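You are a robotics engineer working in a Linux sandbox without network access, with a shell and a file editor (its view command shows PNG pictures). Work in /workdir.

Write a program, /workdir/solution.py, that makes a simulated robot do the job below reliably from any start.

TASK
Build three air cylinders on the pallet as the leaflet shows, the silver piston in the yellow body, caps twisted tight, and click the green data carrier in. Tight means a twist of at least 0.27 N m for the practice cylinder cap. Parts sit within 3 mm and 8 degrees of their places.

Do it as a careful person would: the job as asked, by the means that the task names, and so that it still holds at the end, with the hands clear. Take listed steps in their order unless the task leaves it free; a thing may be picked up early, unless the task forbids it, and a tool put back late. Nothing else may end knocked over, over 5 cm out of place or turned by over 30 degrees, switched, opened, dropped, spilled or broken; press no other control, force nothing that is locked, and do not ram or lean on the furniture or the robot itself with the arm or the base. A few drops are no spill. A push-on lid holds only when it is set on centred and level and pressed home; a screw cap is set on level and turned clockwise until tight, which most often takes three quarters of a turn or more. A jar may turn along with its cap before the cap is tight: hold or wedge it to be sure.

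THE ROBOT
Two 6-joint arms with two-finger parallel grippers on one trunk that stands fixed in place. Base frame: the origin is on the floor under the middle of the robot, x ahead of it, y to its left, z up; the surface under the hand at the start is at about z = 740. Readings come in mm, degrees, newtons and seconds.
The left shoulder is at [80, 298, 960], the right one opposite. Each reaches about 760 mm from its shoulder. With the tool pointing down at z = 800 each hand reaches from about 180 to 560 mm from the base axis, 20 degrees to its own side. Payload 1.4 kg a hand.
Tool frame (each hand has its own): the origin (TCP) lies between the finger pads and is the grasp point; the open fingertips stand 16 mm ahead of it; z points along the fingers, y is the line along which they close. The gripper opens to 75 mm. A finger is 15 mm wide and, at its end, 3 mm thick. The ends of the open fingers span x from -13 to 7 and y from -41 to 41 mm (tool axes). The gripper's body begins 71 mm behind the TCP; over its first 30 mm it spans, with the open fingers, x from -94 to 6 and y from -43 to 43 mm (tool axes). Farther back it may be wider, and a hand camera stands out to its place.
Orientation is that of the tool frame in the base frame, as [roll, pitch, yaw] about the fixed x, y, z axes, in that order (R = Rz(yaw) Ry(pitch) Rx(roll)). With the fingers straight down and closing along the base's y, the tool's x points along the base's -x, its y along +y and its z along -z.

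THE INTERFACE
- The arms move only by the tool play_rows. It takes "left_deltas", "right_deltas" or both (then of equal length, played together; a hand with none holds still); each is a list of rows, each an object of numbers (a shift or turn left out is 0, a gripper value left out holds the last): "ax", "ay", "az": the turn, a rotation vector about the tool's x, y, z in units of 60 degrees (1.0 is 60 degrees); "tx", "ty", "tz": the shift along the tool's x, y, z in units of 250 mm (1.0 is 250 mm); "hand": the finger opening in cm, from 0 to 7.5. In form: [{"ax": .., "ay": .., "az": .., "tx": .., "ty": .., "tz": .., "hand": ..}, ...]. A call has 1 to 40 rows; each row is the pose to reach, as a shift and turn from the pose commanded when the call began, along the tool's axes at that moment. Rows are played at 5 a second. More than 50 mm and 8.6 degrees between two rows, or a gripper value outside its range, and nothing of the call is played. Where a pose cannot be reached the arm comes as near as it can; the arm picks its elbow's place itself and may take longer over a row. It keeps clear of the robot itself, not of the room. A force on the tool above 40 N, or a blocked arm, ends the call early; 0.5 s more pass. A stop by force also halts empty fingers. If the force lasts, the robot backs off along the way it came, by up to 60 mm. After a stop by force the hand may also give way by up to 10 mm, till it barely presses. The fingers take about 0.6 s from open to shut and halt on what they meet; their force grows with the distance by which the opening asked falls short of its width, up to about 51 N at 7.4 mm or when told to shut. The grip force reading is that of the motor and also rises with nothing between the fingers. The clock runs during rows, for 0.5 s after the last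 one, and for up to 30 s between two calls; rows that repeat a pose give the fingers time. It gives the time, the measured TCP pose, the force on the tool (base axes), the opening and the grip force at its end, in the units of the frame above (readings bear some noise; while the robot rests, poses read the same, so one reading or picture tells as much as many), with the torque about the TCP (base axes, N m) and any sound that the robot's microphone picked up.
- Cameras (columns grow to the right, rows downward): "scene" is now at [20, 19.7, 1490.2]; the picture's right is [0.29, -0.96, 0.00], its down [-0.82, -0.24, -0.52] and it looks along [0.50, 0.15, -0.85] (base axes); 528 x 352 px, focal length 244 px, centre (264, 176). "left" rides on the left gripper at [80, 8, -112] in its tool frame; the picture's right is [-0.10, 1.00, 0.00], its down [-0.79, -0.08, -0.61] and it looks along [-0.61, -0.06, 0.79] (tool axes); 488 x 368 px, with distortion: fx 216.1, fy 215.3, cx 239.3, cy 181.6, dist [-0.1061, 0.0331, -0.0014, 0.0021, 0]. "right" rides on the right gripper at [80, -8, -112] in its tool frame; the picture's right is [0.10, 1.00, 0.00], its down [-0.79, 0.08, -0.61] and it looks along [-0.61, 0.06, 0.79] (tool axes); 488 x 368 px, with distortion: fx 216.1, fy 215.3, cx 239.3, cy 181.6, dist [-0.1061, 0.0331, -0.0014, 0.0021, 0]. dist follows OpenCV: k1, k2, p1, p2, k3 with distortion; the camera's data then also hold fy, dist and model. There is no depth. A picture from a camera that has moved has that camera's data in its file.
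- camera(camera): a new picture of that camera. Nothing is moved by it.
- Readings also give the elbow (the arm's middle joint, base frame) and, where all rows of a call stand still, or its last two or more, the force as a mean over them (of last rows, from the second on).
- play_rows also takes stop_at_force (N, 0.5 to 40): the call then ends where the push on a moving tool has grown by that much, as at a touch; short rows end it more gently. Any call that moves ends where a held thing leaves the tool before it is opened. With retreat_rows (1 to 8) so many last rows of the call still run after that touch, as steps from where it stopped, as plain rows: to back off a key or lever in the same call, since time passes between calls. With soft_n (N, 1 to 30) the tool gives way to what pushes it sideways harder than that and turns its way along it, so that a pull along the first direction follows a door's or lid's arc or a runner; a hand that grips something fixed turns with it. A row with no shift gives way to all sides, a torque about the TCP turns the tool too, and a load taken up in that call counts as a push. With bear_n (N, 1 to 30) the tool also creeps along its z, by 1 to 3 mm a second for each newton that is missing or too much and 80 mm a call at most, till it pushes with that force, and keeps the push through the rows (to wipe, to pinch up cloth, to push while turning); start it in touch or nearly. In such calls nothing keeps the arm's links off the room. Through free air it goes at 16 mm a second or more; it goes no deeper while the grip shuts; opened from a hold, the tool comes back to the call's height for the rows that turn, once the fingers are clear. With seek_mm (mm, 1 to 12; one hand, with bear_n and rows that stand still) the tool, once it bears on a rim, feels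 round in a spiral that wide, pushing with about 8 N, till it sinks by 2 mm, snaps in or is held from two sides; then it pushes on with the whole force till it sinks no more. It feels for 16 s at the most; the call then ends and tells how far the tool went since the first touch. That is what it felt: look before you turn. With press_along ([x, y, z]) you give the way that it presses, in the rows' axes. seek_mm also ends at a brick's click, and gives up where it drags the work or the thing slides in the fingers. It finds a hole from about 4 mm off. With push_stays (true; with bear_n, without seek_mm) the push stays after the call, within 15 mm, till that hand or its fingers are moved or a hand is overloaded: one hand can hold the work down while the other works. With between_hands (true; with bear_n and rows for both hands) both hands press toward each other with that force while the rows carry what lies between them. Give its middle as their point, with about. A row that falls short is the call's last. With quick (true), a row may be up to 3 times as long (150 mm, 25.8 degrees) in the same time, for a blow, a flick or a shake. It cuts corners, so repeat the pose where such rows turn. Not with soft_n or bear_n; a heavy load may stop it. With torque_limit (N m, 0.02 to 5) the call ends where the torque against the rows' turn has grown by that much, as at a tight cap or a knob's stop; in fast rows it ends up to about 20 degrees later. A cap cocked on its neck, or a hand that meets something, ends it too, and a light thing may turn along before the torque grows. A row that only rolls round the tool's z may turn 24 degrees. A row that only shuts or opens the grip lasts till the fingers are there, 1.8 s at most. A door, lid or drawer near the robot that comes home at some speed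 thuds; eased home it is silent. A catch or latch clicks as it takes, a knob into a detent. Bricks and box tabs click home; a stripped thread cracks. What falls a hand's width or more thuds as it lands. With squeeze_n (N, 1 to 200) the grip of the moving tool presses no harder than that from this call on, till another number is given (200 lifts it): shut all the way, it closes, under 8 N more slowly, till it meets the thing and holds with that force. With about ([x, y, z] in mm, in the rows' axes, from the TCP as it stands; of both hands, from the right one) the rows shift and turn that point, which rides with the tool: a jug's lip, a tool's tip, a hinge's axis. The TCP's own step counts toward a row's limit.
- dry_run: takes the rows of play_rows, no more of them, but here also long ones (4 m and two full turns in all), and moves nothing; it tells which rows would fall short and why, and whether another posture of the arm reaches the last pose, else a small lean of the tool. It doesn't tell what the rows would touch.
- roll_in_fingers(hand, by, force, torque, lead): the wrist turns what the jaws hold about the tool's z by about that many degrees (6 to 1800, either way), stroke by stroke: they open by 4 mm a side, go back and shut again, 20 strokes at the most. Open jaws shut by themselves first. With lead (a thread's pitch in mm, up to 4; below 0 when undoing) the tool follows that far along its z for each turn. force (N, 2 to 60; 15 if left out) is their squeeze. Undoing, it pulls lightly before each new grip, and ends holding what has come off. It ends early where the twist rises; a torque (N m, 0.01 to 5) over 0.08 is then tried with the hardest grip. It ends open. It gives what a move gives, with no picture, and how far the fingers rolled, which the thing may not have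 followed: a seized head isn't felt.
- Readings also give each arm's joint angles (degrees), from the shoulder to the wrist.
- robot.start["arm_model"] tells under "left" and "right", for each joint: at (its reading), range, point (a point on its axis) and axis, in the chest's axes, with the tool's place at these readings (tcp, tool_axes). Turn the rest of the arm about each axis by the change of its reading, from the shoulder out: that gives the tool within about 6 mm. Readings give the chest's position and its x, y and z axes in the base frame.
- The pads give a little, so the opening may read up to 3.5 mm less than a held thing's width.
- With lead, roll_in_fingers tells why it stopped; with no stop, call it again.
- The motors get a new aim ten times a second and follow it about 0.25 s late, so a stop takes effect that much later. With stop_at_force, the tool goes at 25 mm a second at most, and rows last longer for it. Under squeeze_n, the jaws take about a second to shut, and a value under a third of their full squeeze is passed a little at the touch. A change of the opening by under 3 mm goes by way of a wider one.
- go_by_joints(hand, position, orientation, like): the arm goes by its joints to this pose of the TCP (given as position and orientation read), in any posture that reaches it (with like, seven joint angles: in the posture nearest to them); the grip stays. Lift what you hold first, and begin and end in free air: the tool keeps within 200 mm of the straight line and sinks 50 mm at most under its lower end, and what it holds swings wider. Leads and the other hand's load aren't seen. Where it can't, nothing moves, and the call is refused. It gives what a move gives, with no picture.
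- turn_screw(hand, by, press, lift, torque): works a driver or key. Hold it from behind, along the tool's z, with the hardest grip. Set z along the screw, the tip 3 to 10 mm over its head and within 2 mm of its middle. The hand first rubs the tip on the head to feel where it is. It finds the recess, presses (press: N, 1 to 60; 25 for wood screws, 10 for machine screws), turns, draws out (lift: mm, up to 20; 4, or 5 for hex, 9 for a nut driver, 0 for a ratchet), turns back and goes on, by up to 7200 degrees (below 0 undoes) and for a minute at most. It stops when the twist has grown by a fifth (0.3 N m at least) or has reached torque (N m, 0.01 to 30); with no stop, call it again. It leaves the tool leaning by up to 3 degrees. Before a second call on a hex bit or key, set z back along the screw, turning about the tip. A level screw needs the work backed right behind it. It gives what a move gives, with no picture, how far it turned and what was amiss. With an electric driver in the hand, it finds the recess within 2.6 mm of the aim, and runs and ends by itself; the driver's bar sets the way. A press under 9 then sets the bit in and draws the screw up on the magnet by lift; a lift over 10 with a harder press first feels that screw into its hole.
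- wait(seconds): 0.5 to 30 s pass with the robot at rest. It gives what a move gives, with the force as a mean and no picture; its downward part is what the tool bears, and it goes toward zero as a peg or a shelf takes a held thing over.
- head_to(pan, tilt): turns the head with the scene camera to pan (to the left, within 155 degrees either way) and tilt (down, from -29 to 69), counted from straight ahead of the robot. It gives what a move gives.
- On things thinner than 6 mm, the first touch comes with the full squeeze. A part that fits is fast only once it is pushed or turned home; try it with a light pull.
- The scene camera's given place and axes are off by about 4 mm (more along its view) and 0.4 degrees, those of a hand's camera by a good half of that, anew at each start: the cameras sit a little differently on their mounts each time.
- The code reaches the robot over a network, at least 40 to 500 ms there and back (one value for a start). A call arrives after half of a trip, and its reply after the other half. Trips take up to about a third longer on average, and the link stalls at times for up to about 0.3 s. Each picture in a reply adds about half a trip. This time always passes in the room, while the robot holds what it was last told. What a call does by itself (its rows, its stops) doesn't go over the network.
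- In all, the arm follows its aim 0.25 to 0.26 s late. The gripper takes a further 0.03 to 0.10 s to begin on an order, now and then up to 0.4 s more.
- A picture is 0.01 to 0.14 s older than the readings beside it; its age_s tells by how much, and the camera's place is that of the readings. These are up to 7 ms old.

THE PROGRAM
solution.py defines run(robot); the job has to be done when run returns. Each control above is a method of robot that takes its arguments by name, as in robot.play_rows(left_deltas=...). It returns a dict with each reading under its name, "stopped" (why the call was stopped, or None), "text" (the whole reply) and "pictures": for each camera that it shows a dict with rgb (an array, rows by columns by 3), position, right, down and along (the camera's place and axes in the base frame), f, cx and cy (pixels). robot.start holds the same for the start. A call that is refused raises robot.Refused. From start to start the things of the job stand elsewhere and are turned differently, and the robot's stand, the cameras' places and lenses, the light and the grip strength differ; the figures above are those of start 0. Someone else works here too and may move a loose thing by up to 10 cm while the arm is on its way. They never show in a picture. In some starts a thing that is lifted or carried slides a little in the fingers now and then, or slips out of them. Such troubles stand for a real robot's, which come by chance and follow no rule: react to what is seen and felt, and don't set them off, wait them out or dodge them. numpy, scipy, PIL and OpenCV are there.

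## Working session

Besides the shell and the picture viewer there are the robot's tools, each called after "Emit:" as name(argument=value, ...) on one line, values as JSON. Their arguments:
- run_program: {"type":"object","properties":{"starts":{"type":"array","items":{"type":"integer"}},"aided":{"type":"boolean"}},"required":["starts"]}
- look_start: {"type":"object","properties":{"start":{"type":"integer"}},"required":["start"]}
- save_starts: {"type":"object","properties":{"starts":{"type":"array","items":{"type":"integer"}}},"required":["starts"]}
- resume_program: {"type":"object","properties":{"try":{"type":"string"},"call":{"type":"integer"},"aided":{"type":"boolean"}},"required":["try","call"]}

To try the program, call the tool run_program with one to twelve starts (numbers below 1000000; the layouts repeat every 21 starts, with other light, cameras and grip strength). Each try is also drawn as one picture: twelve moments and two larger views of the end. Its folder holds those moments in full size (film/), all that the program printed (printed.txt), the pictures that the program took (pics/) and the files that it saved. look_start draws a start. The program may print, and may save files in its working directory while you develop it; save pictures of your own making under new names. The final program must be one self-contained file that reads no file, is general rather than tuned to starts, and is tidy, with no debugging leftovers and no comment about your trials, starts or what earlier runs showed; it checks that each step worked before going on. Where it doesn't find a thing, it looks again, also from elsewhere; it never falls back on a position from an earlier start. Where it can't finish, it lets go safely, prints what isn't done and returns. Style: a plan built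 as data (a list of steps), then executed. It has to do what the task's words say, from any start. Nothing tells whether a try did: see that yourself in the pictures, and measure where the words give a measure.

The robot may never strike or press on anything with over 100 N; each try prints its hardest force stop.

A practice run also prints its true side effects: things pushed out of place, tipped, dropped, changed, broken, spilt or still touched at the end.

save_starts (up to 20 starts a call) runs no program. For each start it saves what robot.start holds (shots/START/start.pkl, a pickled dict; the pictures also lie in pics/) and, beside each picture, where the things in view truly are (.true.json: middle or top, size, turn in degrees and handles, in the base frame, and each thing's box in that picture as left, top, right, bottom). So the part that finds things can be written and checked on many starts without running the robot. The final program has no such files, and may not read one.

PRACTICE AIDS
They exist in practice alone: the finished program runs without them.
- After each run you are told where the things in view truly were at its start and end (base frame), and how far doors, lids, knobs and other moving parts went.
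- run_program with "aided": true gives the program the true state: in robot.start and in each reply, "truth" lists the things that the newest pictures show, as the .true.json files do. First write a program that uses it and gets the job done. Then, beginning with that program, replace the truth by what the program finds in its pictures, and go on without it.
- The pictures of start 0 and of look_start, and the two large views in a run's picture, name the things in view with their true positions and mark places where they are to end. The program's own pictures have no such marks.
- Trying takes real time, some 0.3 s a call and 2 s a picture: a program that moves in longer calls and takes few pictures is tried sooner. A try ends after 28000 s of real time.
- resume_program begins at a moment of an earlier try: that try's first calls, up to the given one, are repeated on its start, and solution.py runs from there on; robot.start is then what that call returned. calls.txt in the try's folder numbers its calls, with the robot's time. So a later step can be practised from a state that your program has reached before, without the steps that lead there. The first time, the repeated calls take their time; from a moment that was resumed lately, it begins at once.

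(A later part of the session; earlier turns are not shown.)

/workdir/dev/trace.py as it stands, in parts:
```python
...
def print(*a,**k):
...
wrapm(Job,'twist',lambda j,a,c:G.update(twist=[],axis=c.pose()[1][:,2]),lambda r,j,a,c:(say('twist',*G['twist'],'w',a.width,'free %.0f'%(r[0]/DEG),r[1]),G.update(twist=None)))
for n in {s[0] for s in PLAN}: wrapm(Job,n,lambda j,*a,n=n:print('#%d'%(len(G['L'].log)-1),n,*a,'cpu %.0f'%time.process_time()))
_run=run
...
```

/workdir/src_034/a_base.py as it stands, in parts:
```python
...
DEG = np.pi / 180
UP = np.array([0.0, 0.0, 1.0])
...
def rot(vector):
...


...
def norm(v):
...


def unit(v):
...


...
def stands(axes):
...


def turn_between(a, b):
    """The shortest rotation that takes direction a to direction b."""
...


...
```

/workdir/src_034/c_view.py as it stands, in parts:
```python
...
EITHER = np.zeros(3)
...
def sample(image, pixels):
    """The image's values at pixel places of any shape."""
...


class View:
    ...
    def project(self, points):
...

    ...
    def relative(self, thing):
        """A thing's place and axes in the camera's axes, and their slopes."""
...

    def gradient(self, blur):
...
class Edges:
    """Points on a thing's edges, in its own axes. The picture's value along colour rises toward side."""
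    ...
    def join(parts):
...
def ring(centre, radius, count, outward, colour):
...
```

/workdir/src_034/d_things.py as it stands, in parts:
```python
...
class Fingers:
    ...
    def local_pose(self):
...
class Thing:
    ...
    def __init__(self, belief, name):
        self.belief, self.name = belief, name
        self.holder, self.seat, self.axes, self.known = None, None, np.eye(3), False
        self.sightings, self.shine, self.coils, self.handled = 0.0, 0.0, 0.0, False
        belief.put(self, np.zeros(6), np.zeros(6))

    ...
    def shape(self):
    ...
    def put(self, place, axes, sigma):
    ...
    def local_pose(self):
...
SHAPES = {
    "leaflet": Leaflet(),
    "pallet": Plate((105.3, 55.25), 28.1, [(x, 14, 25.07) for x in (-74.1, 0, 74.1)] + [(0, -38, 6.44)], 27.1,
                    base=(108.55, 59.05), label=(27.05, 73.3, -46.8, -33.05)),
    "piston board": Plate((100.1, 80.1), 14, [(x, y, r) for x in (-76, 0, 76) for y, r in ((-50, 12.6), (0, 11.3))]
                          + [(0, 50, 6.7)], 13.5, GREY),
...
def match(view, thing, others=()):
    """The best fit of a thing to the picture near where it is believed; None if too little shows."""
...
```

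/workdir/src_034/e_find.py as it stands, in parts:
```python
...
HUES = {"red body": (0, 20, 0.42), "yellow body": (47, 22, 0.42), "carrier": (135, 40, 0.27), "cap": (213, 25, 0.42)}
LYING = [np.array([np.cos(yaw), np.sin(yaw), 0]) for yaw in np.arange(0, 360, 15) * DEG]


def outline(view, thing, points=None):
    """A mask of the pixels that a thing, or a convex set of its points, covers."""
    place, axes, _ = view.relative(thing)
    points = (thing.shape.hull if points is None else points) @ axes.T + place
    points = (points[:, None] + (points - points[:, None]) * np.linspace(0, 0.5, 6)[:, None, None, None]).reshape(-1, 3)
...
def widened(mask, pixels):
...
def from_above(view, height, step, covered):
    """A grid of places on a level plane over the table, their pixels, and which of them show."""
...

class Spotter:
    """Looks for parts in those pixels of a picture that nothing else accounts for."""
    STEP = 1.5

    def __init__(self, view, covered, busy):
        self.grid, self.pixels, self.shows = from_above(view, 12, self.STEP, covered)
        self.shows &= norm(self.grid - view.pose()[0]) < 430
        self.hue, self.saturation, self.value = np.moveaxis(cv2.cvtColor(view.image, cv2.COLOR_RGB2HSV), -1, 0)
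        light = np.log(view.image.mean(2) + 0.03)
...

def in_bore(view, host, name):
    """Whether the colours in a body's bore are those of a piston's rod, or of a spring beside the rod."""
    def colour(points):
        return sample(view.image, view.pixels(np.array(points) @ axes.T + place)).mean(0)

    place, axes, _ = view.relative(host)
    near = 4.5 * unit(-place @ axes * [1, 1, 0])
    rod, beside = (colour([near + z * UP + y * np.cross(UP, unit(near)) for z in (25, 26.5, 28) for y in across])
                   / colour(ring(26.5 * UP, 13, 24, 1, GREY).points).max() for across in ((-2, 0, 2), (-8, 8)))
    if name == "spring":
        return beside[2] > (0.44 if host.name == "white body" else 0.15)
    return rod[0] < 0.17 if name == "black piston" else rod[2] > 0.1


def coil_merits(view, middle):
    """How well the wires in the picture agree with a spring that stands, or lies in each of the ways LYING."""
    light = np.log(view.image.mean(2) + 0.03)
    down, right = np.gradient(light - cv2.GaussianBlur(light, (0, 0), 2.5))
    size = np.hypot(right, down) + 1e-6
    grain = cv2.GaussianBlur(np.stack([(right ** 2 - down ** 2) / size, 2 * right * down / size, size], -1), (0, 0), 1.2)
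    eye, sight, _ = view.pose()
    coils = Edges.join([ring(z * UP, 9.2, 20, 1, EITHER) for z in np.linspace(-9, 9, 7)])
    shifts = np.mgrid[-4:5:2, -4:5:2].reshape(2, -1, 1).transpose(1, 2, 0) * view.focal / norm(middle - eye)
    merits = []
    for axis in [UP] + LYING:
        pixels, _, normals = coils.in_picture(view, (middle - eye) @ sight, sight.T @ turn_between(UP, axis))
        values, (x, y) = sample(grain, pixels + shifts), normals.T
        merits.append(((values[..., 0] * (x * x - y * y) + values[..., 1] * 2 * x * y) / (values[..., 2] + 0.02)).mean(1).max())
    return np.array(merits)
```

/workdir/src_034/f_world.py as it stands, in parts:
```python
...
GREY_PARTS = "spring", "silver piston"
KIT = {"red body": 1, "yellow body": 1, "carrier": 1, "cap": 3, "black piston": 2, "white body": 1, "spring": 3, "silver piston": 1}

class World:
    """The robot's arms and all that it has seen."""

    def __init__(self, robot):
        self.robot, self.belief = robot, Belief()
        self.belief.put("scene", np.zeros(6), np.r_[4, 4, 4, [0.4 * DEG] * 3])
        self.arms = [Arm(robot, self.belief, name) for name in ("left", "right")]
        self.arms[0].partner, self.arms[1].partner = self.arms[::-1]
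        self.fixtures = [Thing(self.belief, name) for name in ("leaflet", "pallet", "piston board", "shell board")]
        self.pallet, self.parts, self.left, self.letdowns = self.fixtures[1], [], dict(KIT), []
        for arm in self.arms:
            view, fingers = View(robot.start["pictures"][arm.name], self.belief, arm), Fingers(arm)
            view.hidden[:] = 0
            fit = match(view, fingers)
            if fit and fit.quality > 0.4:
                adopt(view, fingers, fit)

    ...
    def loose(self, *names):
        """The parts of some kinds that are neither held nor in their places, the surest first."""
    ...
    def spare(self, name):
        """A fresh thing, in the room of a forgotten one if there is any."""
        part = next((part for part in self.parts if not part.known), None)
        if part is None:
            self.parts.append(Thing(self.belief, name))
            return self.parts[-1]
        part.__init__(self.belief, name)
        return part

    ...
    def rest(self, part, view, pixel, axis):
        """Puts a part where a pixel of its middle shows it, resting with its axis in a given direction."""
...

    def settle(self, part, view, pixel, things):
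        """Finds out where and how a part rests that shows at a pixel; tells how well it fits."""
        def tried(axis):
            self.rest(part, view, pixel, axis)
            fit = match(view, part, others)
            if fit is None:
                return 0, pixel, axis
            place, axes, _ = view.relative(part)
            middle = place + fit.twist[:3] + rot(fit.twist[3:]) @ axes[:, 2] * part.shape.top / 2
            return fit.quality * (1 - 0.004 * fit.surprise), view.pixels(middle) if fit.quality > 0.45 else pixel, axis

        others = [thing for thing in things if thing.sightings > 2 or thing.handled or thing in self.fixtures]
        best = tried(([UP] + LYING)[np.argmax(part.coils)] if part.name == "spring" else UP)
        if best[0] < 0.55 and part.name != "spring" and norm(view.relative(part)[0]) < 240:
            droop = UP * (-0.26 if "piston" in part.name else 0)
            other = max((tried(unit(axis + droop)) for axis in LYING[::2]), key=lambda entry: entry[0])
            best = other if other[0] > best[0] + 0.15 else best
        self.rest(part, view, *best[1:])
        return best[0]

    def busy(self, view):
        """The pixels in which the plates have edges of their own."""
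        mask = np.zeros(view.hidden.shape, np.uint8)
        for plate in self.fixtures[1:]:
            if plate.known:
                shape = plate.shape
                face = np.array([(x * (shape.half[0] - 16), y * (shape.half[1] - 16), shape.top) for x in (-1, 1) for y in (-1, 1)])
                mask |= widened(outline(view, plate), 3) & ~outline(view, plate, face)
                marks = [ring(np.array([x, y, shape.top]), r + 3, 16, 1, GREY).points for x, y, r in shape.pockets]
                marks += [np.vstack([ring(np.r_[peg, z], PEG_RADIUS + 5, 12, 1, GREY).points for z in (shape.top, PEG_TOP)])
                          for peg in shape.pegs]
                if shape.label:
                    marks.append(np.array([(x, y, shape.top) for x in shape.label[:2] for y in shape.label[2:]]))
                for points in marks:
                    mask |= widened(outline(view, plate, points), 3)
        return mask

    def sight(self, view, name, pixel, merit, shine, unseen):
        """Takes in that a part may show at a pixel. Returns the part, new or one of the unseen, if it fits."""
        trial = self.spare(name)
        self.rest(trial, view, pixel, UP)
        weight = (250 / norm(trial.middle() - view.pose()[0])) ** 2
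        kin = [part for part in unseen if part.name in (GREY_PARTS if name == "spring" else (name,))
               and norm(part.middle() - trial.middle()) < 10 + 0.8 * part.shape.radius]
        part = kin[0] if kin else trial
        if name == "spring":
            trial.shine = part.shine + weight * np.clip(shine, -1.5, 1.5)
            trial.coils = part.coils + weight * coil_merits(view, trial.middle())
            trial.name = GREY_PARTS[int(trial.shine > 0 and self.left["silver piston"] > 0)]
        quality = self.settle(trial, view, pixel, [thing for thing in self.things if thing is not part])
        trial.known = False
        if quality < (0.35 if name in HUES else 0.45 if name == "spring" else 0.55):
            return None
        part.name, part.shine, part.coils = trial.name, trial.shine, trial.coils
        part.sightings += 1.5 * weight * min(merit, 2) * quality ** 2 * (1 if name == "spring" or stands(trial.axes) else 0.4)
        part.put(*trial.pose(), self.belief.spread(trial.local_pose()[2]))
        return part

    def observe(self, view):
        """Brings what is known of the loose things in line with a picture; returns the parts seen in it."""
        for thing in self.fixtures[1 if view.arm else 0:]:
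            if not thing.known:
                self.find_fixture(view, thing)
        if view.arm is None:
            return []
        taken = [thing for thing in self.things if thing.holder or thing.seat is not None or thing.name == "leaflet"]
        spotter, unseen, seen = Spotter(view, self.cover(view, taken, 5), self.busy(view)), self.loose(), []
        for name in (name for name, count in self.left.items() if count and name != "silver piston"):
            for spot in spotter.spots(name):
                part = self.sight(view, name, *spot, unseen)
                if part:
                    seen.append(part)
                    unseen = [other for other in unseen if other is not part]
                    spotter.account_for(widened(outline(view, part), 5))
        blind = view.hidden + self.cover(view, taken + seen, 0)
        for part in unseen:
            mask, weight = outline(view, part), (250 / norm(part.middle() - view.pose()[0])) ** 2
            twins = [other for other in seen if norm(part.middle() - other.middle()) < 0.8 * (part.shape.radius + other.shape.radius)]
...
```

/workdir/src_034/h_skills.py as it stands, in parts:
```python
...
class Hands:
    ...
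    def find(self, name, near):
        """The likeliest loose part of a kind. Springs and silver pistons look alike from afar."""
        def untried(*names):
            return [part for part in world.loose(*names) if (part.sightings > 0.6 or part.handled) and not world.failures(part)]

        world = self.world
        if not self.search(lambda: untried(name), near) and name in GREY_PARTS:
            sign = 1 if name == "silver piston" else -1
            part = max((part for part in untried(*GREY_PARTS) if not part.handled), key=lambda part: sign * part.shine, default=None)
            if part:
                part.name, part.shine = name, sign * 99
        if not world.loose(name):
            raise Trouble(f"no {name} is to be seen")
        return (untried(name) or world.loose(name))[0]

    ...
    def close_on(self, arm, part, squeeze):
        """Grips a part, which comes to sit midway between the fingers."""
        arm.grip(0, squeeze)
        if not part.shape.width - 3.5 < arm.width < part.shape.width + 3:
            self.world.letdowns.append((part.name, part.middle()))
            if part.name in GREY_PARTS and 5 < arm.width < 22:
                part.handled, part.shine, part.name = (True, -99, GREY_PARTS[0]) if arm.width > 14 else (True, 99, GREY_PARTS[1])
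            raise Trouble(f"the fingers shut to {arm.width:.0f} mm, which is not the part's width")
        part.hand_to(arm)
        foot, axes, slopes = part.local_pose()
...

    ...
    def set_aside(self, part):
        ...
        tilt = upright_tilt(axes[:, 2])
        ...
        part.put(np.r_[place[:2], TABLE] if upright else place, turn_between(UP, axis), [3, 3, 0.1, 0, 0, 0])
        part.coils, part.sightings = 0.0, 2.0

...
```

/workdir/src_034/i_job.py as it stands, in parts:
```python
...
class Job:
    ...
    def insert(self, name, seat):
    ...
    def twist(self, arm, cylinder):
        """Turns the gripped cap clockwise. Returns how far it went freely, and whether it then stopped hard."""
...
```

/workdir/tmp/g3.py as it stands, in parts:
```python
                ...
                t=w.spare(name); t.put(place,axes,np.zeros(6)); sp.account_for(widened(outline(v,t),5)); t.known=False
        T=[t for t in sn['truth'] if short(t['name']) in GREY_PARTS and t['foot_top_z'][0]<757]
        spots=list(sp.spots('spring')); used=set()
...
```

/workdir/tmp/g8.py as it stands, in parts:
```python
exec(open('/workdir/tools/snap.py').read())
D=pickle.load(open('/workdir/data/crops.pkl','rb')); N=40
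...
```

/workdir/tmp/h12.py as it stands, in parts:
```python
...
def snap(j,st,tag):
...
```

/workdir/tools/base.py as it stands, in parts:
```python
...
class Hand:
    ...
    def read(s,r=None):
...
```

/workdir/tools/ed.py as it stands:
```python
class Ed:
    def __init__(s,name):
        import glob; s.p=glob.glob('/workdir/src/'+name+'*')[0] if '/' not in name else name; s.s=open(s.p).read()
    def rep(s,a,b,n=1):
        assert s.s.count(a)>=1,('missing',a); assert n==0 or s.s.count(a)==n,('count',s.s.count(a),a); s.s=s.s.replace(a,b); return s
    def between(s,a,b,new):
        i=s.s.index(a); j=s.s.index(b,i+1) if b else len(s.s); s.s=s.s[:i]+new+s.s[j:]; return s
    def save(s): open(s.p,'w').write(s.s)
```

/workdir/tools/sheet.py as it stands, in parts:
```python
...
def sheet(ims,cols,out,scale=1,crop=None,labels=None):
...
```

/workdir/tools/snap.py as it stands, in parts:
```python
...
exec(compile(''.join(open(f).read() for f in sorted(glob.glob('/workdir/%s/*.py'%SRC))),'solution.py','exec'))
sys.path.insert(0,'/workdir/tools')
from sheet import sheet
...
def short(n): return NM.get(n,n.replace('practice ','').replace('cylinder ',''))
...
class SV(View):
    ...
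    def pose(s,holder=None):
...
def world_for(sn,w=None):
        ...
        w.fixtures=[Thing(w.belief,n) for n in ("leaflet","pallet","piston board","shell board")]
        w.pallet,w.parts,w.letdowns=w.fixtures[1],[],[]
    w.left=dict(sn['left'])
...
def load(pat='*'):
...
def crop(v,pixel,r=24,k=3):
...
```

```bash
cd /workdir; cat > tmp/ed2.py <<'EOF'
import sys; sys.path.insert(0,'/workdir/tools')
from ed import Ed
e=Ed('e_')
e.rep('''for yaw in np.arange(0, 360, 15) * DEG]
''','''for yaw in np.arange(0, 360, 15) * DEG]
DROOP = 0.26 * UP
# The ways in which the bare metal parts may rest, and how much speaks for each beforehand.
POSTURES = ([("silver piston", UP, 0.03), ("spring", UP, 0.0)] + [("spring", axis, -0.01) for axis in LYING[:12]]
            + [("silver piston", unit(axis - DROOP), -0.04) for axis in LYING[::2]])
COILS = Edges.join([ring(z * UP, 9.2, 14, 1, EITHER) for z in np.linspace(0.7, 19.3, 9)])
''')
e.between('class Spotter:','def in_bore','''def grain(right, down):
    """Three channels that tell how strongly edges run and in which direction, whichever side is the brighter."""
    size = np.hypot(right, down) + 1e-6
    return np.stack([(right ** 2 - down ** 2) / size, 2 * right * down / size, size / 2], -1).astype(np.float32)


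def expected_grain(name, axes, distance, reach):
    """The grain of a bare metal part that lies straight ahead of a camera, at one pixel a millimetre."""
    place = distance * UP - axes[:, 2] * SHAPES[name].top / 2
    edges = COILS if name == "spring" else SHAPES[name].edges(-place @ axes)
    points = (edges.points + np.linspace(-1.6, 1.6, 5)[:, None, None] * edges.tangents) @ axes.T + place
    points = points[..., :2] * distance / points[..., 2:]
    columns, rows = np.clip(np.rint(points[1:] + points[:-1]) // 2 + reach, 0, 2 * reach).astype(int).T
    right, down = np.diff(points, axis=0).T
    image = np.zeros((2 * reach + 1, 2 * reach + 1, 3), np.float32)
    np.add.at(image, (rows, columns), grain(-down, right))
    image = cv2.GaussianBlur(image, (0, 0), 1.3)
    return image / (norm(image) + 0.08 * norm(image).max())[..., None]


class Spotter:
    """Looks for parts in those pixels of a picture that nothing else accounts for."""
    STEP = 1.5

    def __init__(self, view, covered, busy):
        self.view, self.known = view, covered | busy
        self.grid, self.pixels, self.shows = from_above(view, 12, self.STEP, covered)
        self.shows &= norm(self.grid - view.pose()[0]) < 430
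        self.hue, self.saturation, self.value = np.moveaxis(cv2.cvtColor(view.image, cv2.COLOR_RGB2HSV), -1, 0)
        light = np.log(view.image.mean(2) + 0.03)
        coloured, dark = (self.saturation > 0.45) & (self.value > 0.2) | (view.hidden > 0), light < -1.1
        self.no_metal = widened(cv2.morphologyEx(np.uint8(coloured | dark), cv2.MORPH_OPEN, np.ones((6, 6))), 3)
        self.detail = sample(cv2.GaussianBlur(abs(light - cv2.GaussianBlur(light, (0, 0), 2)), (0, 0), 1), self.pixels)
        self.plain, self.grey = self.shows & ~self.under(busy), ~self.under(widened(np.uint8(coloured), 4))
        self.pale = self.grey & ~self.under(widened(np.uint8(dark), 4))
        light, weight = sample(light, self.pixels), np.float32(self.plain)
        around = cv2.GaussianBlur(light * weight, (0, 0), 25) / (cv2.GaussianBlur(weight, (0, 0), 25) + 1e-4)
        self.light = light - (cv2.medianBlur(np.uint8(np.clip(np.where(self.plain, light, around) * 150 + 160, 0, 255)), 41) - 160.0) / 150

    def under(self, mask):
        return sample(mask, self.pixels) > 0

    def account_for(self, mask):
        free, self.known = ~self.under(mask), self.known | mask
        self.shows, self.plain, self.grey = self.shows & free, self.plain & free, self.grey & free

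    def mean(self, values, radius, where):
        disc = cv2.getStructuringElement(cv2.MORPH_ELLIPSE, (2 * int(radius / self.STEP) + 1,) * 2).astype(np.float32)
        total, count = (cv2.filter2D(np.float32(v), -1, disc / disc.sum()) for v in (values * where, where))
        return total / (count + 0.15) * (count > 0.5)

    def merit(self, name):
        """A map that passes 1 where such a part may be."""
        if name in HUES:
            middle, spread, least = HUES[name]
            coloured = (abs((self.hue - middle + 180) % 360 - 180) < spread) & (self.saturation > least) & (self.value > 0.2)
            return self.mean(self.under(np.uint8(coloured)), SHAPES[name].radius, self.shows) / 0.35
        if name == "black piston":
            return self.mean(np.maximum(-self.light, 0), 11, self.plain) / 0.55
        if name == "white body":
            return self.mean(np.minimum(self.detail, 0.07) * self.grey, 24, self.shows) / 0.031
        if "cylinder" in name:
            return self.merit(name.replace("cylinder", "body")) + self.merit("cap")
        detail, where = np.minimum(self.detail, 0.09), self.plain & self.pale
        return (self.mean(detail, 11, where) - 0.5 * self.mean(detail, 24, where)) / 0.023

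    def spots(self, name):
        """The pixels at which such a part may be, with their merits."""
        merit = cv2.GaussianBlur(self.merit(name), (0, 0), 1.5)
        while merit.max() > 1:
            at = np.unravel_index(merit.argmax(), merit.shape)
            if self.shows[at]:
                yield self.pixels[at], merit[at]
            merit[norm(self.grid - self.grid[at]) < 2 * SHAPES[name].radius + 8] = 0

    def likenesses(self, middle, reach=20, search=16):
        """How well the picture's grain near a place agrees with each of the POSTURES, and at which pixels."""
        view, (eye, sight, _), half = self.view, self.view.pose(), reach + search
        frame = turn_between(sight[:, 2], unit(middle - eye)) @ sight
        pixels = view.project(middle + np.mgrid[-half:half + 1, -half:half + 1].T @ frame[:, :2].T)
        light = np.log(sample(view.image, pixels).mean(2) + 0.03)
        free = np.float32(sample(view.hidden + self.no_metal + cv2.erode(self.known, np.ones((7, 7))), pixels) == 0)
        seen = grain(*np.gradient(light - cv2.GaussianBlur(light, (0, 0), 1))[::-1])
        seen *= (free / (norm(seen) + 0.055))[..., None]
        disc = cv2.getStructuringElement(cv2.MORPH_ELLIPSE, (2 * reach + 1,) * 2).astype(np.float32)
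        energy, merits, places = cv2.matchTemplate(norm(seen) ** 2 + 0.0004, disc, cv2.TM_CCORR), [], []
        for name, axis, bias in POSTURES:
            expected = expected_grain(name, frame.T @ turn_between(UP, axis), norm(middle - eye), reach)
            shown = cv2.matchTemplate(0.9 * free + 0.1, norm(expected) ** 2, cv2.TM_CCORR)
            merit = cv2.matchTemplate(seen, expected, cv2.TM_CCORR) / np.sqrt(energy * shown)
            merits.append(merit.max() + bias)
            places.append(pixels[reach:-reach, reach:-reach].reshape(-1, 2)[merit.argmax()])
        return np.array(merits), places


''')
e.between('\n\ndef coil_merits',None,'')
e.save()
e=Ed('d_')
e.rep("self.sightings, self.shine, self.coils, self.handled = 0.0, 0.0, 0.0, False","self.sightings, self.looks, self.handled = 0.0, 0.0, False").save()
e=Ed('f_')
e.rep('''        self.pallet, self.parts, self.left, self.letdowns = self.fixtures[1], [], dict(KIT), []
''','''        self.pallet, self.parts, self.left, self.letdowns, self.fallen = self.fixtures[1], [], dict(KIT), [], set()
''')
e.rep('''class World:
''','''def only(*names):
    """Merits for the POSTURES that rule out all parts but these."""
    return np.array([0.0 if posture[0] in names else -99.0 for posture in POSTURES])


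class World:
''')
e.rep('''        """A fresh thing, in the room of a forgotten one if there is any."""
        part = next((part for part in self.parts if not part.known), None)''','''        """A fresh thing, in the room of a false sighting if there is any."""
        part = next((part for part in self.parts if not part.known and not part.handled), None)''')
e.between('    def settle(','    def busy','''    def settle(self, part, view, pixel, axis, things):
        """Finds out where and how a part rests that shows at a pixel, most likely along an axis; tells how well it fits."""
        def tried(axis):
            self.rest(part, view, pixel, axis)
            fit = match(view, part, others)
            if fit is None:
                return 0, pixel, axis
            place, axes, _ = view.relative(part)
            middle = place + fit.twist[:3] + rot(fit.twist[3:]) @ axes[:, 2] * part.shape.top / 2
            return fit.quality * (1 - 0.004 * fit.surprise), view.pixels(middle) if fit.quality > 0.45 else pixel, axis

        others = [thing for thing in things if thing.sightings > 2 or thing.handled or thing in self.fixtures]
        best, fallen = tried(axis), part.name in self.fallen
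        if best[0] < 0.55 + 0.2 * fallen and part.name not in GREY_PARTS and norm(view.relative(part)[0]) < 240 + 150 * fallen:
            axes = [unit(axis - DROOP * ("piston" in part.name)) for axis in LYING[::2]] + [-UP] * (fallen and not part.shape.slim)
            other = max(map(tried, axes), key=lambda entry: entry[0])
            best = other if other[0] > best[0] + 0.15 else best
        self.rest(part, view, *best[1:])
        return best[0]

''')
e.between('    def sight(','    def observe','''    def sight(self, spotter, name, pixel, merit, unseen):
        """Takes in that a part may show at a pixel. Returns the part, new or one of the unseen, if it fits."""
        view, trial, axis, names = spotter.view, self.spare(name), UP, GREY_PARTS if name in GREY_PARTS else (name,)
        self.rest(trial, view, pixel, UP)
        weight = (250 / norm(trial.middle() - view.pose()[0])) ** 2
        if name in GREY_PARTS:
            merits, pixels = spotter.likenesses(trial.middle())
            self.rest(trial, view, pixels[merits.argmax()], UP)
        part = next((part for part in unseen if part.name in names
                     and norm(part.middle() - trial.middle()) < 10 + 0.8 * part.shape.radius), trial)
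        if name in GREY_PARTS:
            trial.looks = part.looks + weight * merits
            best = np.argmax(trial.looks + only(*filter(self.left.get, names)))
            (trial.name, axis, _), pixel = POSTURES[best], pixels[best]
        quality = self.settle(trial, view, pixel, axis, [thing for thing in self.things if thing is not part])
        trial.known = False
        if quality < (0.35 if name in HUES else 0.45 if name in GREY_PARTS else 0.55):
            return None
        part.name, part.looks = trial.name, trial.looks
        part.sightings += 1.5 * weight * min(merit, 2) * quality ** 2 * (1 if part.name == "spring" or stands(trial.axes) else 0.4)
        part.put(*trial.pose(), self.belief.spread(trial.local_pose()[2]))
        return part

''')
e.rep("part = self.sight(view, name, *spot, unseen)","part = self.sight(spotter, name, *spot, unseen)")
e.save()
e=Ed('h_')
e.rep('''            sign = 1 if name == "silver piston" else -1
            part = max((part for part in untried(*GREY_PARTS) if not part.handled), key=lambda part: sign * part.shine, default=None)
            if part:
                part.name, part.shine = name, sign * 99
''','''            part = max((part for part in untried(*GREY_PARTS) if not part.handled), default=None,
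                       key=lambda part: max(part.looks + only(name)) / max(part.looks))
            if part:
                part.name, part.looks = name, part.looks + only(name)
''')
e.rep('''                part.handled, part.shine, part.name = (True, -99, GREY_PARTS[0]) if arm.width > 14 else (True, 99, GREY_PARTS[1])
''','''                part.name, part.handled = "spring" if arm.width > 14 else "silver piston", True
                part.looks = only(part.name)
''')
e.rep("part.coils, part.sightings = 0.0, 2.0","part.looks, part.sightings = only(part.name), 2.0")
e.save()
EOF
python tmp/ed2.py; sed -i 's/w.pallet,w.parts,w.letdowns=w.fixtures\[1\],\[\],\[\]/w.pallet,w.parts,w.letdowns,w.fallen=w.fixtures[1],[],[],set()/' tools/snap.py
cat > tmp/q1.py <<'EOF'
# sequences: state of the grey parts after the survey and at close views
exec(open('/workdir/tools/snap.py').read())
import time
rows=[]
for pat in sys.argv[1:]:
  for run,SN in load(pat):
    w=None; t0=time.process_time(); bad=0; n=0; TR={}
    for k,sn in enumerate(SN[:32]):
        w,v=world_for(sn,w)
        seen=w.observe(v)
        T=[t for t in sn['truth'] if short(t['name']) in GREY_PARTS and t['foot_top_z'][0]<757]
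        def st(p):
            t=min(T,key=lambda t:norm(t['centre']-p.middle()),default=None)
            if t is None or norm(t['centre']-p.middle())>22: return 'none'
            return short(t['name'])[:6]+('L' if t['tilt']>30 else '')
        for p in seen:
            if p.name in GREY_PARTS:
                d=norm(p.middle()-sn['eye']); me=p.name[:6]+('' if stands(p.pose()[1]) else 'L'); L=p.looks
                rows.append((run,k,sn['i'],d,me,st(p),p.sightings,L.copy()))
                if me!=st(p) and (p.sightings>0.6) and (d<260 or k<16 and st(p)!='none'): print(' ',run,k,sn['i'],'d%.0f'%d,p.middle()[:2].round(),me,'true',st(p),'s%.1f'%p.sightings,L[:2],L[2:14].max().round(2),L[14:].max().round(2))
        for t in T:
            c=np.array(t['centre'])
            if norm(c-sn['eye'])<260 and sample(widened(np.uint8(v.hidden),10),v.project(c)[None])[0]==0 and not any(norm(p.middle()-c)<18 for p in seen): print('  MISS',run,k,sn['i'],t['name'],c,t['tilt'],'d%.0f'%norm(c-sn['eye']))
        if k==15: print(run,'survey',[(p.name[:6]+('' if stands(p.pose()[1]) else 'L'),tuple(p.middle()[:2].round().astype(int).tolist()),round(float(p.sightings),1)) for p in w.loose(*GREY_PARTS)],'cpu %.0f'%(time.process_time()-t0),flush=True)
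pickle.dump(rows,open('/workdir/data/rows_%s.pkl'%sys.argv[1].replace('*',''),'wb'))
EOF
export OPENBLAS_NUM_THREADS=1; python tmp/q1.py '034_start8*' > tmp/o1.txt 2>&1 & python tmp/q1.py '034_start9*' > tmp/o2.txt 2>&1; wait; cat tmp/o1.txt tmp/o2.txt
```

```text
034_start84 survey [('spring', (360, -32), 3.9), ('spring', (583, 201), 3.7), ('spring', (372, 214), 3.6), ('silver', (607, 12), 2.7), ('silver', (472, -276), 0.2)] cpu 12
034_start85 survey [('spring', (423, -181), 5.2), ('spring', (427, -236), 4.6), ('silver', (471, -172), 3.6), ('spring', (498, -316), 3.0)] cpu 11
  034_start86 5 36 d434 [ 579. -124.] springL true spring s1.1 [0.31 0.34] 0.34 0.23
  034_start86 6 41 d247 [508. 267.] springL true none s1.1 [0.37 0.54] 0.57 0.49
034_start86 survey [('spring', (580, -127), 5.9), ('spring', (621, -65), 5.0), ('spring', (424, -283), 4.2), ('silver', (671, -333), 2.0), ('springL', (508, 267), 1.1)] cpu 16
  034_start87 2 21 d390 [365. -12.] springL true spring s0.6 [0.12 0.2 ] 0.2 0.13
034_start87 survey [('spring', (391, 69), 4.8), ('spring', (515, -305), 3.3), ('silver', (633, -162), 2.9), ('spring', (369, -16), 2.9), ('silver', (547, 421), 0.4), ('silver', (643, 217), 0.3)] cpu 18
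  034_start87 16 95 d169 [547. 420.] silver true none s1.6 [1.69 1.47] 1.53 1.31
034_start88 survey [('spring', (566, -241), 4.4), ('silver', (430, -223), 3.8), ('spring', (383, 178), 3.5), ('springL', (611, -166), 2.7)] cpu 12
  034_start88 29 625 d197 [ 318. -123.] spring true springL s2.2 [0.63 0.87] 0.83 0.49
034_start89 survey [('spring', (598, 9), 4.9), ('spring', (604, -133), 4.4), ('spring', (442, -321), 2.6), ('springL', (431, 468), 1.6), ('silver', (591, -211), 1.2), ('silver', (675, 623), 0.4)] cpu 17
  MISS 034_start89 23 344 silver practice piston [ 601. -212.  754.] 0 d199
  MISS 034_start89 24 350 silver practice piston [ 601. -212.  754.] 0 d255
034_start90 survey [('spring', (438, -252), 4.7), ('spring', (427, -295), 3.9), ('springL', (425, -102), 2.9), ('silver', (590, -295), 2.7)] cpu 13
  034_start91 3 26 d429 [614. 199.] springL true spring s0.7 [0.11 0.14] 0.14 0.09
034_start91 survey [('silver', (516, 70), 5.5), ('spring', (613, 198), 5.1), ('springL', (380, -106), 5.0), ('spring', (420, -41), 4.9), ('silver', (822, -542), 0.1)] cpu 12
  034_start91 26 439 d188 [335. -32.] spring true springL s1.6 [0.84 0.96] 0.82 0.47
  034_start92 8 53 d385 [ 516. -346.] springL true spring s0.7 [0.14 0.21] 0.21 0.14
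034_start92 survey [('spring', (516, -346), 5.0), ('spring', (562, -333), 4.4), ('spring', (620, 21), 3.8), ('silver', (365, -65), 3.6), ('silverL', (665, 768), 0.1)] cpu 15
034_start93 survey [('spring', (387, -37), 4.3), ('spring', (620, -197), 3.9), ('spring', (585, -285), 3.5), ('silver', (640, -158), 2.9), ('silverL', (736, 660), 0.1)] cpu 14
034_start94 survey [('spring', (525, -229), 5.3), ('spring', (361, -51), 3.7), ('silver', (400, -95), 3.6), ('spring', (368, -187), 2.7)] cpu 12
034_start95 survey [('silver', (507, -196), 5.2), ('spring', (416, -190), 3.8), ('spring', (410, -14), 3.7), ('spring', (595, 136), 3.4)] cpu 10
```

```bash
cd /workdir; export OPENBLAS_NUM_THREADS=1; python tmp/q1.py '033*' '032_start7[0-3]' > tmp/o1.txt 2>&1 & python tmp/q1.py '032_start7[4-9]' '032_start69' > tmp/o2.txt 2>&1; wait; cat tmp/o1.txt tmp/o2.txt; grep -A12 'drop_in spring' runs/034_start88/trace.txt | cut -c1-200 | sed -n 12,45p;  grep -A22 'drop_in spring red' runs/034_start91/trace.txt | cut -c1-200
```

```text
033_start80 survey [('silver', (539, -261), 4.6), ('spring', (629, -149), 4.2), ('spring', (362, -56), 4.1), ('spring', (396, -103), 3.7), ('silver', (544, 424), 0.5)] cpu 14
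033_start81 survey [('spring', (376, 70), 4.5), ('spring', (512, -268), 3.8), ('silver', (589, 10), 3.7), ('spring', (426, -239), 3.4)] cpu 10
  033_start82 4 26 d248 [393. -47.] springL true spring s1.3 [0.5  0.71] 0.72 0.42
  033_start82 9 48 d433 [392. -49.] springL true spring s2.0 [0.61 0.88] 0.89 0.5
033_start82 survey [('spring', (390, -50), 3.9), ('spring', (387, -172), 3.8), ('silver', (388, -111), 3.6), ('spring', (451, -294), 3.2), ('silverL', (677, 675), 0.0)] cpu 10
033_start83 survey [('spring', (528, -215), 4.0), ('spring', (596, 189), 3.8), ('silver', (386, -84), 3.6), ('spring', (396, -204), 2.8)] cpu 13
032_start70 survey [('silver', (514, 73), 4.4), ('springL', (378, -102), 3.2), ('spring', (612, 203), 2.9), ('spring', (418, -37), 2.6), ('springL', (807, -526), 0.2)] cpu 15
032_start72 survey [('spring', (615, -198), 5.3), ('spring', (580, -286), 4.0), ('spring', (381, -35), 3.3), ('silver', (635, -160), 2.3), ('silver', (665, 175), 0.3)] cpu 19
  032_start72 26 247 d134 [ 581. -196.] spring true none s8.3 [2.31 3.19] 2.77 1.9
  MISS 032_start72 26 247 silver practice piston [ 632. -158.  754.] 0 d178
  MISS 032_start72 26 247 practice spring [ 612. -195.  750.] 0 d163
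  032_start72 27 253 d173 [ 613. -195.] springL true spring s2.0 [0.62 0.96] 0.96 0.55
032_start73 survey [('spring', (360, -52), 3.0), ('spring', (526, -228), 2.9), ('spring', (369, -186), 2.4), ('silver', (402, -93), 2.1)] cpu 19
032_start74 survey [('spring', (416, -15), 5.5), ('spring', (422, -192), 5.1), ('silver', (514, -198), 5.0), ('spring', (601, 134), 4.1)] cpu 12
  032_start75 1 10 d390 [426. 116.] springL true spring s0.9 [0.15 0.21] 0.21 0.16
032_start75 survey [('silver', (438, -183), 3.4), ('spring', (420, -123), 3.4), ('spring', (645, 41), 2.5), ('spring', (428, 117), 2.4)] cpu 11
  032_start76 3 16 d406 [593. 185.] silver true spring s0.8 [0.42 0.41] 0.37 0.3
032_start76 survey [('spring', (595, 181), 4.2), ('spring', (423, -173), 4.0), ('silver', (382, 45), 4.0), ('spring', (382, -154), 3.5)] cpu 9
  032_start77 4 19 d261 [398. -79.] springL true spring s1.6 [0.48 0.7 ] 0.7 0.43
032_start77 survey [('spring', (530, -308), 5.1), ('spring', (454, -315), 4.5), ('spring', (396, -82), 4.3), ('silver', (384, -274), 4.1)] cpu 15
032_start78 survey [('silver', (389, -35), 5.2), ('springL', (377, -166), 5.0), ('spring', (436, 123), 2.3), ('spring', (401, -93), 1.7), ('silver', (561, 260), 0.5), ('springL', (652, 373), 0.4)] cpu 15
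  032_start78 18 143 d209 [644. 245.] springL true none s0.7 [0.7  0.64] 0.79 0.78
  032_start78 22 384 d236 [ 453. -173.] springL true none s0.8 [0.63 0.63] 0.68 0.56
  032_start78 23 392 d248 [ 468. -169.] springL true none s1.7 [1.23 1.27] 1.42 1.11
  MISS 032_start78 23 392 practice spring [ 415. -157.  750.] 90 d208
  MISS 032_start78 24 397 practice spring [407. -93. 750.] 0 d198
  032_start78 26 447 d254 [ 498. -153.] springL true none s0.9 [0.67 0.54] 0.57 0.51
  032_start78 26 447 d247 [ 492. -141.] springL true none s0.7 [0.52 0.45] 0.55 0.51
  MISS 032_start78 26 447 practice spring [ 415. -157.  750.] 90 d188
  032_start78 28 521 d254 [ 499. -155.] springL true none s0.7 [0.57 0.58] 0.7 0.55
  032_start78 28 521 d255 [ 499. -148.] springL true none s0.7 [0.53 0.49] 0.57 0.56
  MISS 032_start78 28 521 practice spring [ 415. -157.  750.] 90 d188
032_start79 survey [('silver', (436, -300), 3.6), ('spring', (388, -82), 3.5), ('spring', (586, -292), 3.3), ('spring', (588, -19), 3.0)] cpu 18
032_start69 survey [('spring', (440, -248), 4.7), ('spring', (431, -292), 3.9), ('silver', (593, -290), 2.7), ('springL', (421, -97), 1.9), ('silverL', (777, 667), 0.1)] cpu 20
  #580   bore red body spring True rod 0.03 0.02 beside 0.28 el 54
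#580 drop_in spring yellow cpu 88
  #587 take spring [ 609.6 -168.1  750. ] r yaw+0 tilt35 c5.1 ASIDE lean 90
  #603   held [-9.3  0.1 20.1] w 18.8 q0.89 n40 s1 [ 0.2  0.  -0.5] true [612.0, -171.0] z[799.0, 823.0] tilt 92 yaw 99.0 est-true [-2.1  4.8  0.5]
  #610 NOT tracked carrier  none true [374.0, 117.0] z[740.0, 759.0] tilt 0 yaw 138.0 est-true [-3.4  3.3  0. ]
  #617 set aside spring [ 313.7 -126.8  750. ]
  #625 take spring [ 318.3 -123.   750. ] l yaw-58 tilt10 c-29.3 lean 0
  #641   held [ 2.   0.  28.5] w 18.8 q0.89 n215 s1 [-0.2  0.9  0.2] true [318.0, -123.0] z[800.0, 821.0] tilt 179 yaw -157.0 est-true [-2.2  2.8 -0.7]
  #648 carry_to left yaw -21 tilt 10
  #656   sink spring at rim [-1.6 -0.1] from 11.5 to [-3.3 -0.2 -6. ] err [-0.1  0.6  0.3]
  #662   pinch 0.0
  #667   bore yellow body spring True rod 0.57 0.35 beside 0.38 el 49
#667 drop_in spring white cpu 98
  #672 take spring [384.3 179.1 750. ] l yaw-20 tilt10 c-4.8 lean 0
  #688   held [ 1.5  0.1 27.8] w 18.7 q0.85 n92 s1 [-0.1  0.4  0.4] true [388.0, 174.0] z[809.0, 830.0] tilt 1 yaw -126.0 est-true [-3.2  3.9  0.1]
  #694 carry_to left yaw -29 tilt 9
  #707   sink spring at rim [-1.2 -0.8] from 8.5 to [-2.5 -0.9 -3.9] err [ 0.4  0.7 -0.6]
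  #712   pinch 0.0
  #717   bore white body spring True rod 0.16 0.16 beside 0.72 el 48
#717 set_cap red cpu 103
  #723 take cap [571.9 385.9 768. ] l yaw+10 tilt20 c-4.3 lean 0
  #738   held [ 3.6  0.1 20.9] w 46.7 q0.84 n77 s0 [0.  0.3 0.1] true [573.0, 380.0] z[799.0, 812.0] tilt 1 yaw -91.0 est-true [-5.7  5.  -0.1]
  #745 carry_to left yaw -12 tilt 19
  #768   sink cap at rim [-0.1  0. ] from 4.1 to [-1.7 -0.1 -4.9] err [-0.1  0.8  0.1]
  #773 NOT tracked red body  none true [501.0, 200.0] z[762.0, 792.0] tilt 0 yaw -139.0 est-true [-5.3  4.3  0.1]
#402 drop_in spring red cpu 75
  #407 NOT tracked spring  q0.22 n19 s16 [-16.9  -2.4  -1.3] true [419.0, -41.0] z[740.0, 760.0] tilt 0 yaw 151.0 est-true [2.9 0.3 0. ]
  #407 take spring [ 381.  -106.9  750. ] r yaw+0 tilt-20 c5.6 ASIDE lean 90
  #423   held [10.7  0.  17. ] w 18.9 q0.92 n52 s0 [-0.2 -0.1 -0.4] true [380.0, -107.0] z[801.0, 830.0] tilt 89 yaw 89.0 est-true [ 2.7 -0.6 -1. ]
  #436 set aside spring [346.  -23.5 750. ]
  #439 take spring [334.9 -31.  750. ] r yaw+44 tilt15 c-29.2 lean 0
  #452   held [ 3.1 -0.  28.5] w 18.9 q0.87 n190 s1 [ 0.3 -0.2  0.4] true [332.0, -32.0] z[807.0, 828.0] tilt 179 yaw 173.0 est-true [ 2.8 -0.6 -0.1]
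  #458 carry_to right yaw 44 tilt 14
  #512   sink spring at rim [-1.2  0.4] from 6.3 to [-2.5  0.2 -4.5] err [-0.6  0.4  0.2]
  #523   pinch 0.0
  #528   bore red body spring True rod 0.11 0.09 beside 0.48 el 45
#528 drop_in spring yellow cpu 84
  #538 NOT tracked spring  q0.36 n17 s12 [10.8  4.8  6.4] true [419.0, -41.0] z[740.0, 760.0] tilt 0 yaw 151.0 est-true [1.9 1.  0. ]
  #545 NOT tracked carrier  none true [563.0, 130.0] z[740.0, 759.0] tilt 0 yaw -112.0 est-true [ 1.8 -0.3  0. ]
  #550 take spring [610.1 196.1 750. ] l yaw+30 tilt35 c5.8 ASIDE lean 90
  #579   SLID spring [-1.6 -0.  -0.7] q0.66 n13 s4 [0.1 1.8 0.5] true [608.0, 201.0] z[801.0, 822.0] tilt 1 yaw -172.0 est-true [-0.8 -1.8  0.7]
  #579   held [5.5 0.1 5. ] w 18.9 q0.82 n29 s2 [-0.5 -0.8 -1.1] true [608.0, 201.0] z[801.0, 822.0] tilt 1 yaw -172.0 est-true [-0.8 -1.8  0.7]
drop_in spring yellow - there is no free spot on the table
drop_in spring yellow - there is no free spot on the table
drop_in spring yellow - there is no free spot on the table
drop_in spring yellow - there is no free spot on the table
drop_in spring yellow - there is no free spot on the table
drop_in spring yellow - there is no free spot on the table
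```

```bash
cd /workdir; export OPENBLAS_NUM_THREADS=1; cat > tmp/q2.py <<'EOF'
exec(open('/workdir/tools/snap.py').read())
ims=[];lab=[]
for run,k,p in eval(sys.argv[1]):
    sn=next(load(run))[1][k]; w,v=world_for(sn); ims.append(cv2.resize(crop(v,v.project(np.r_[p,752.]),50),(288,288))); lab.append('%s %d'%(run,k))
sheet(ims,5,'/workdir/tmp/a.png',labels=lab)
EOF
python tmp/q2.py "[('034_start86',6,(508,267)),('034_start87',16,(547,420)),('034_start89',6,(431,468)),('034_start89',23,(601,-212)),('034_start89',24,(601,-212)),('034_start88',29,(318,-123)),('034_start91',26,(335,-32))]"
```

```text
(no output)
```

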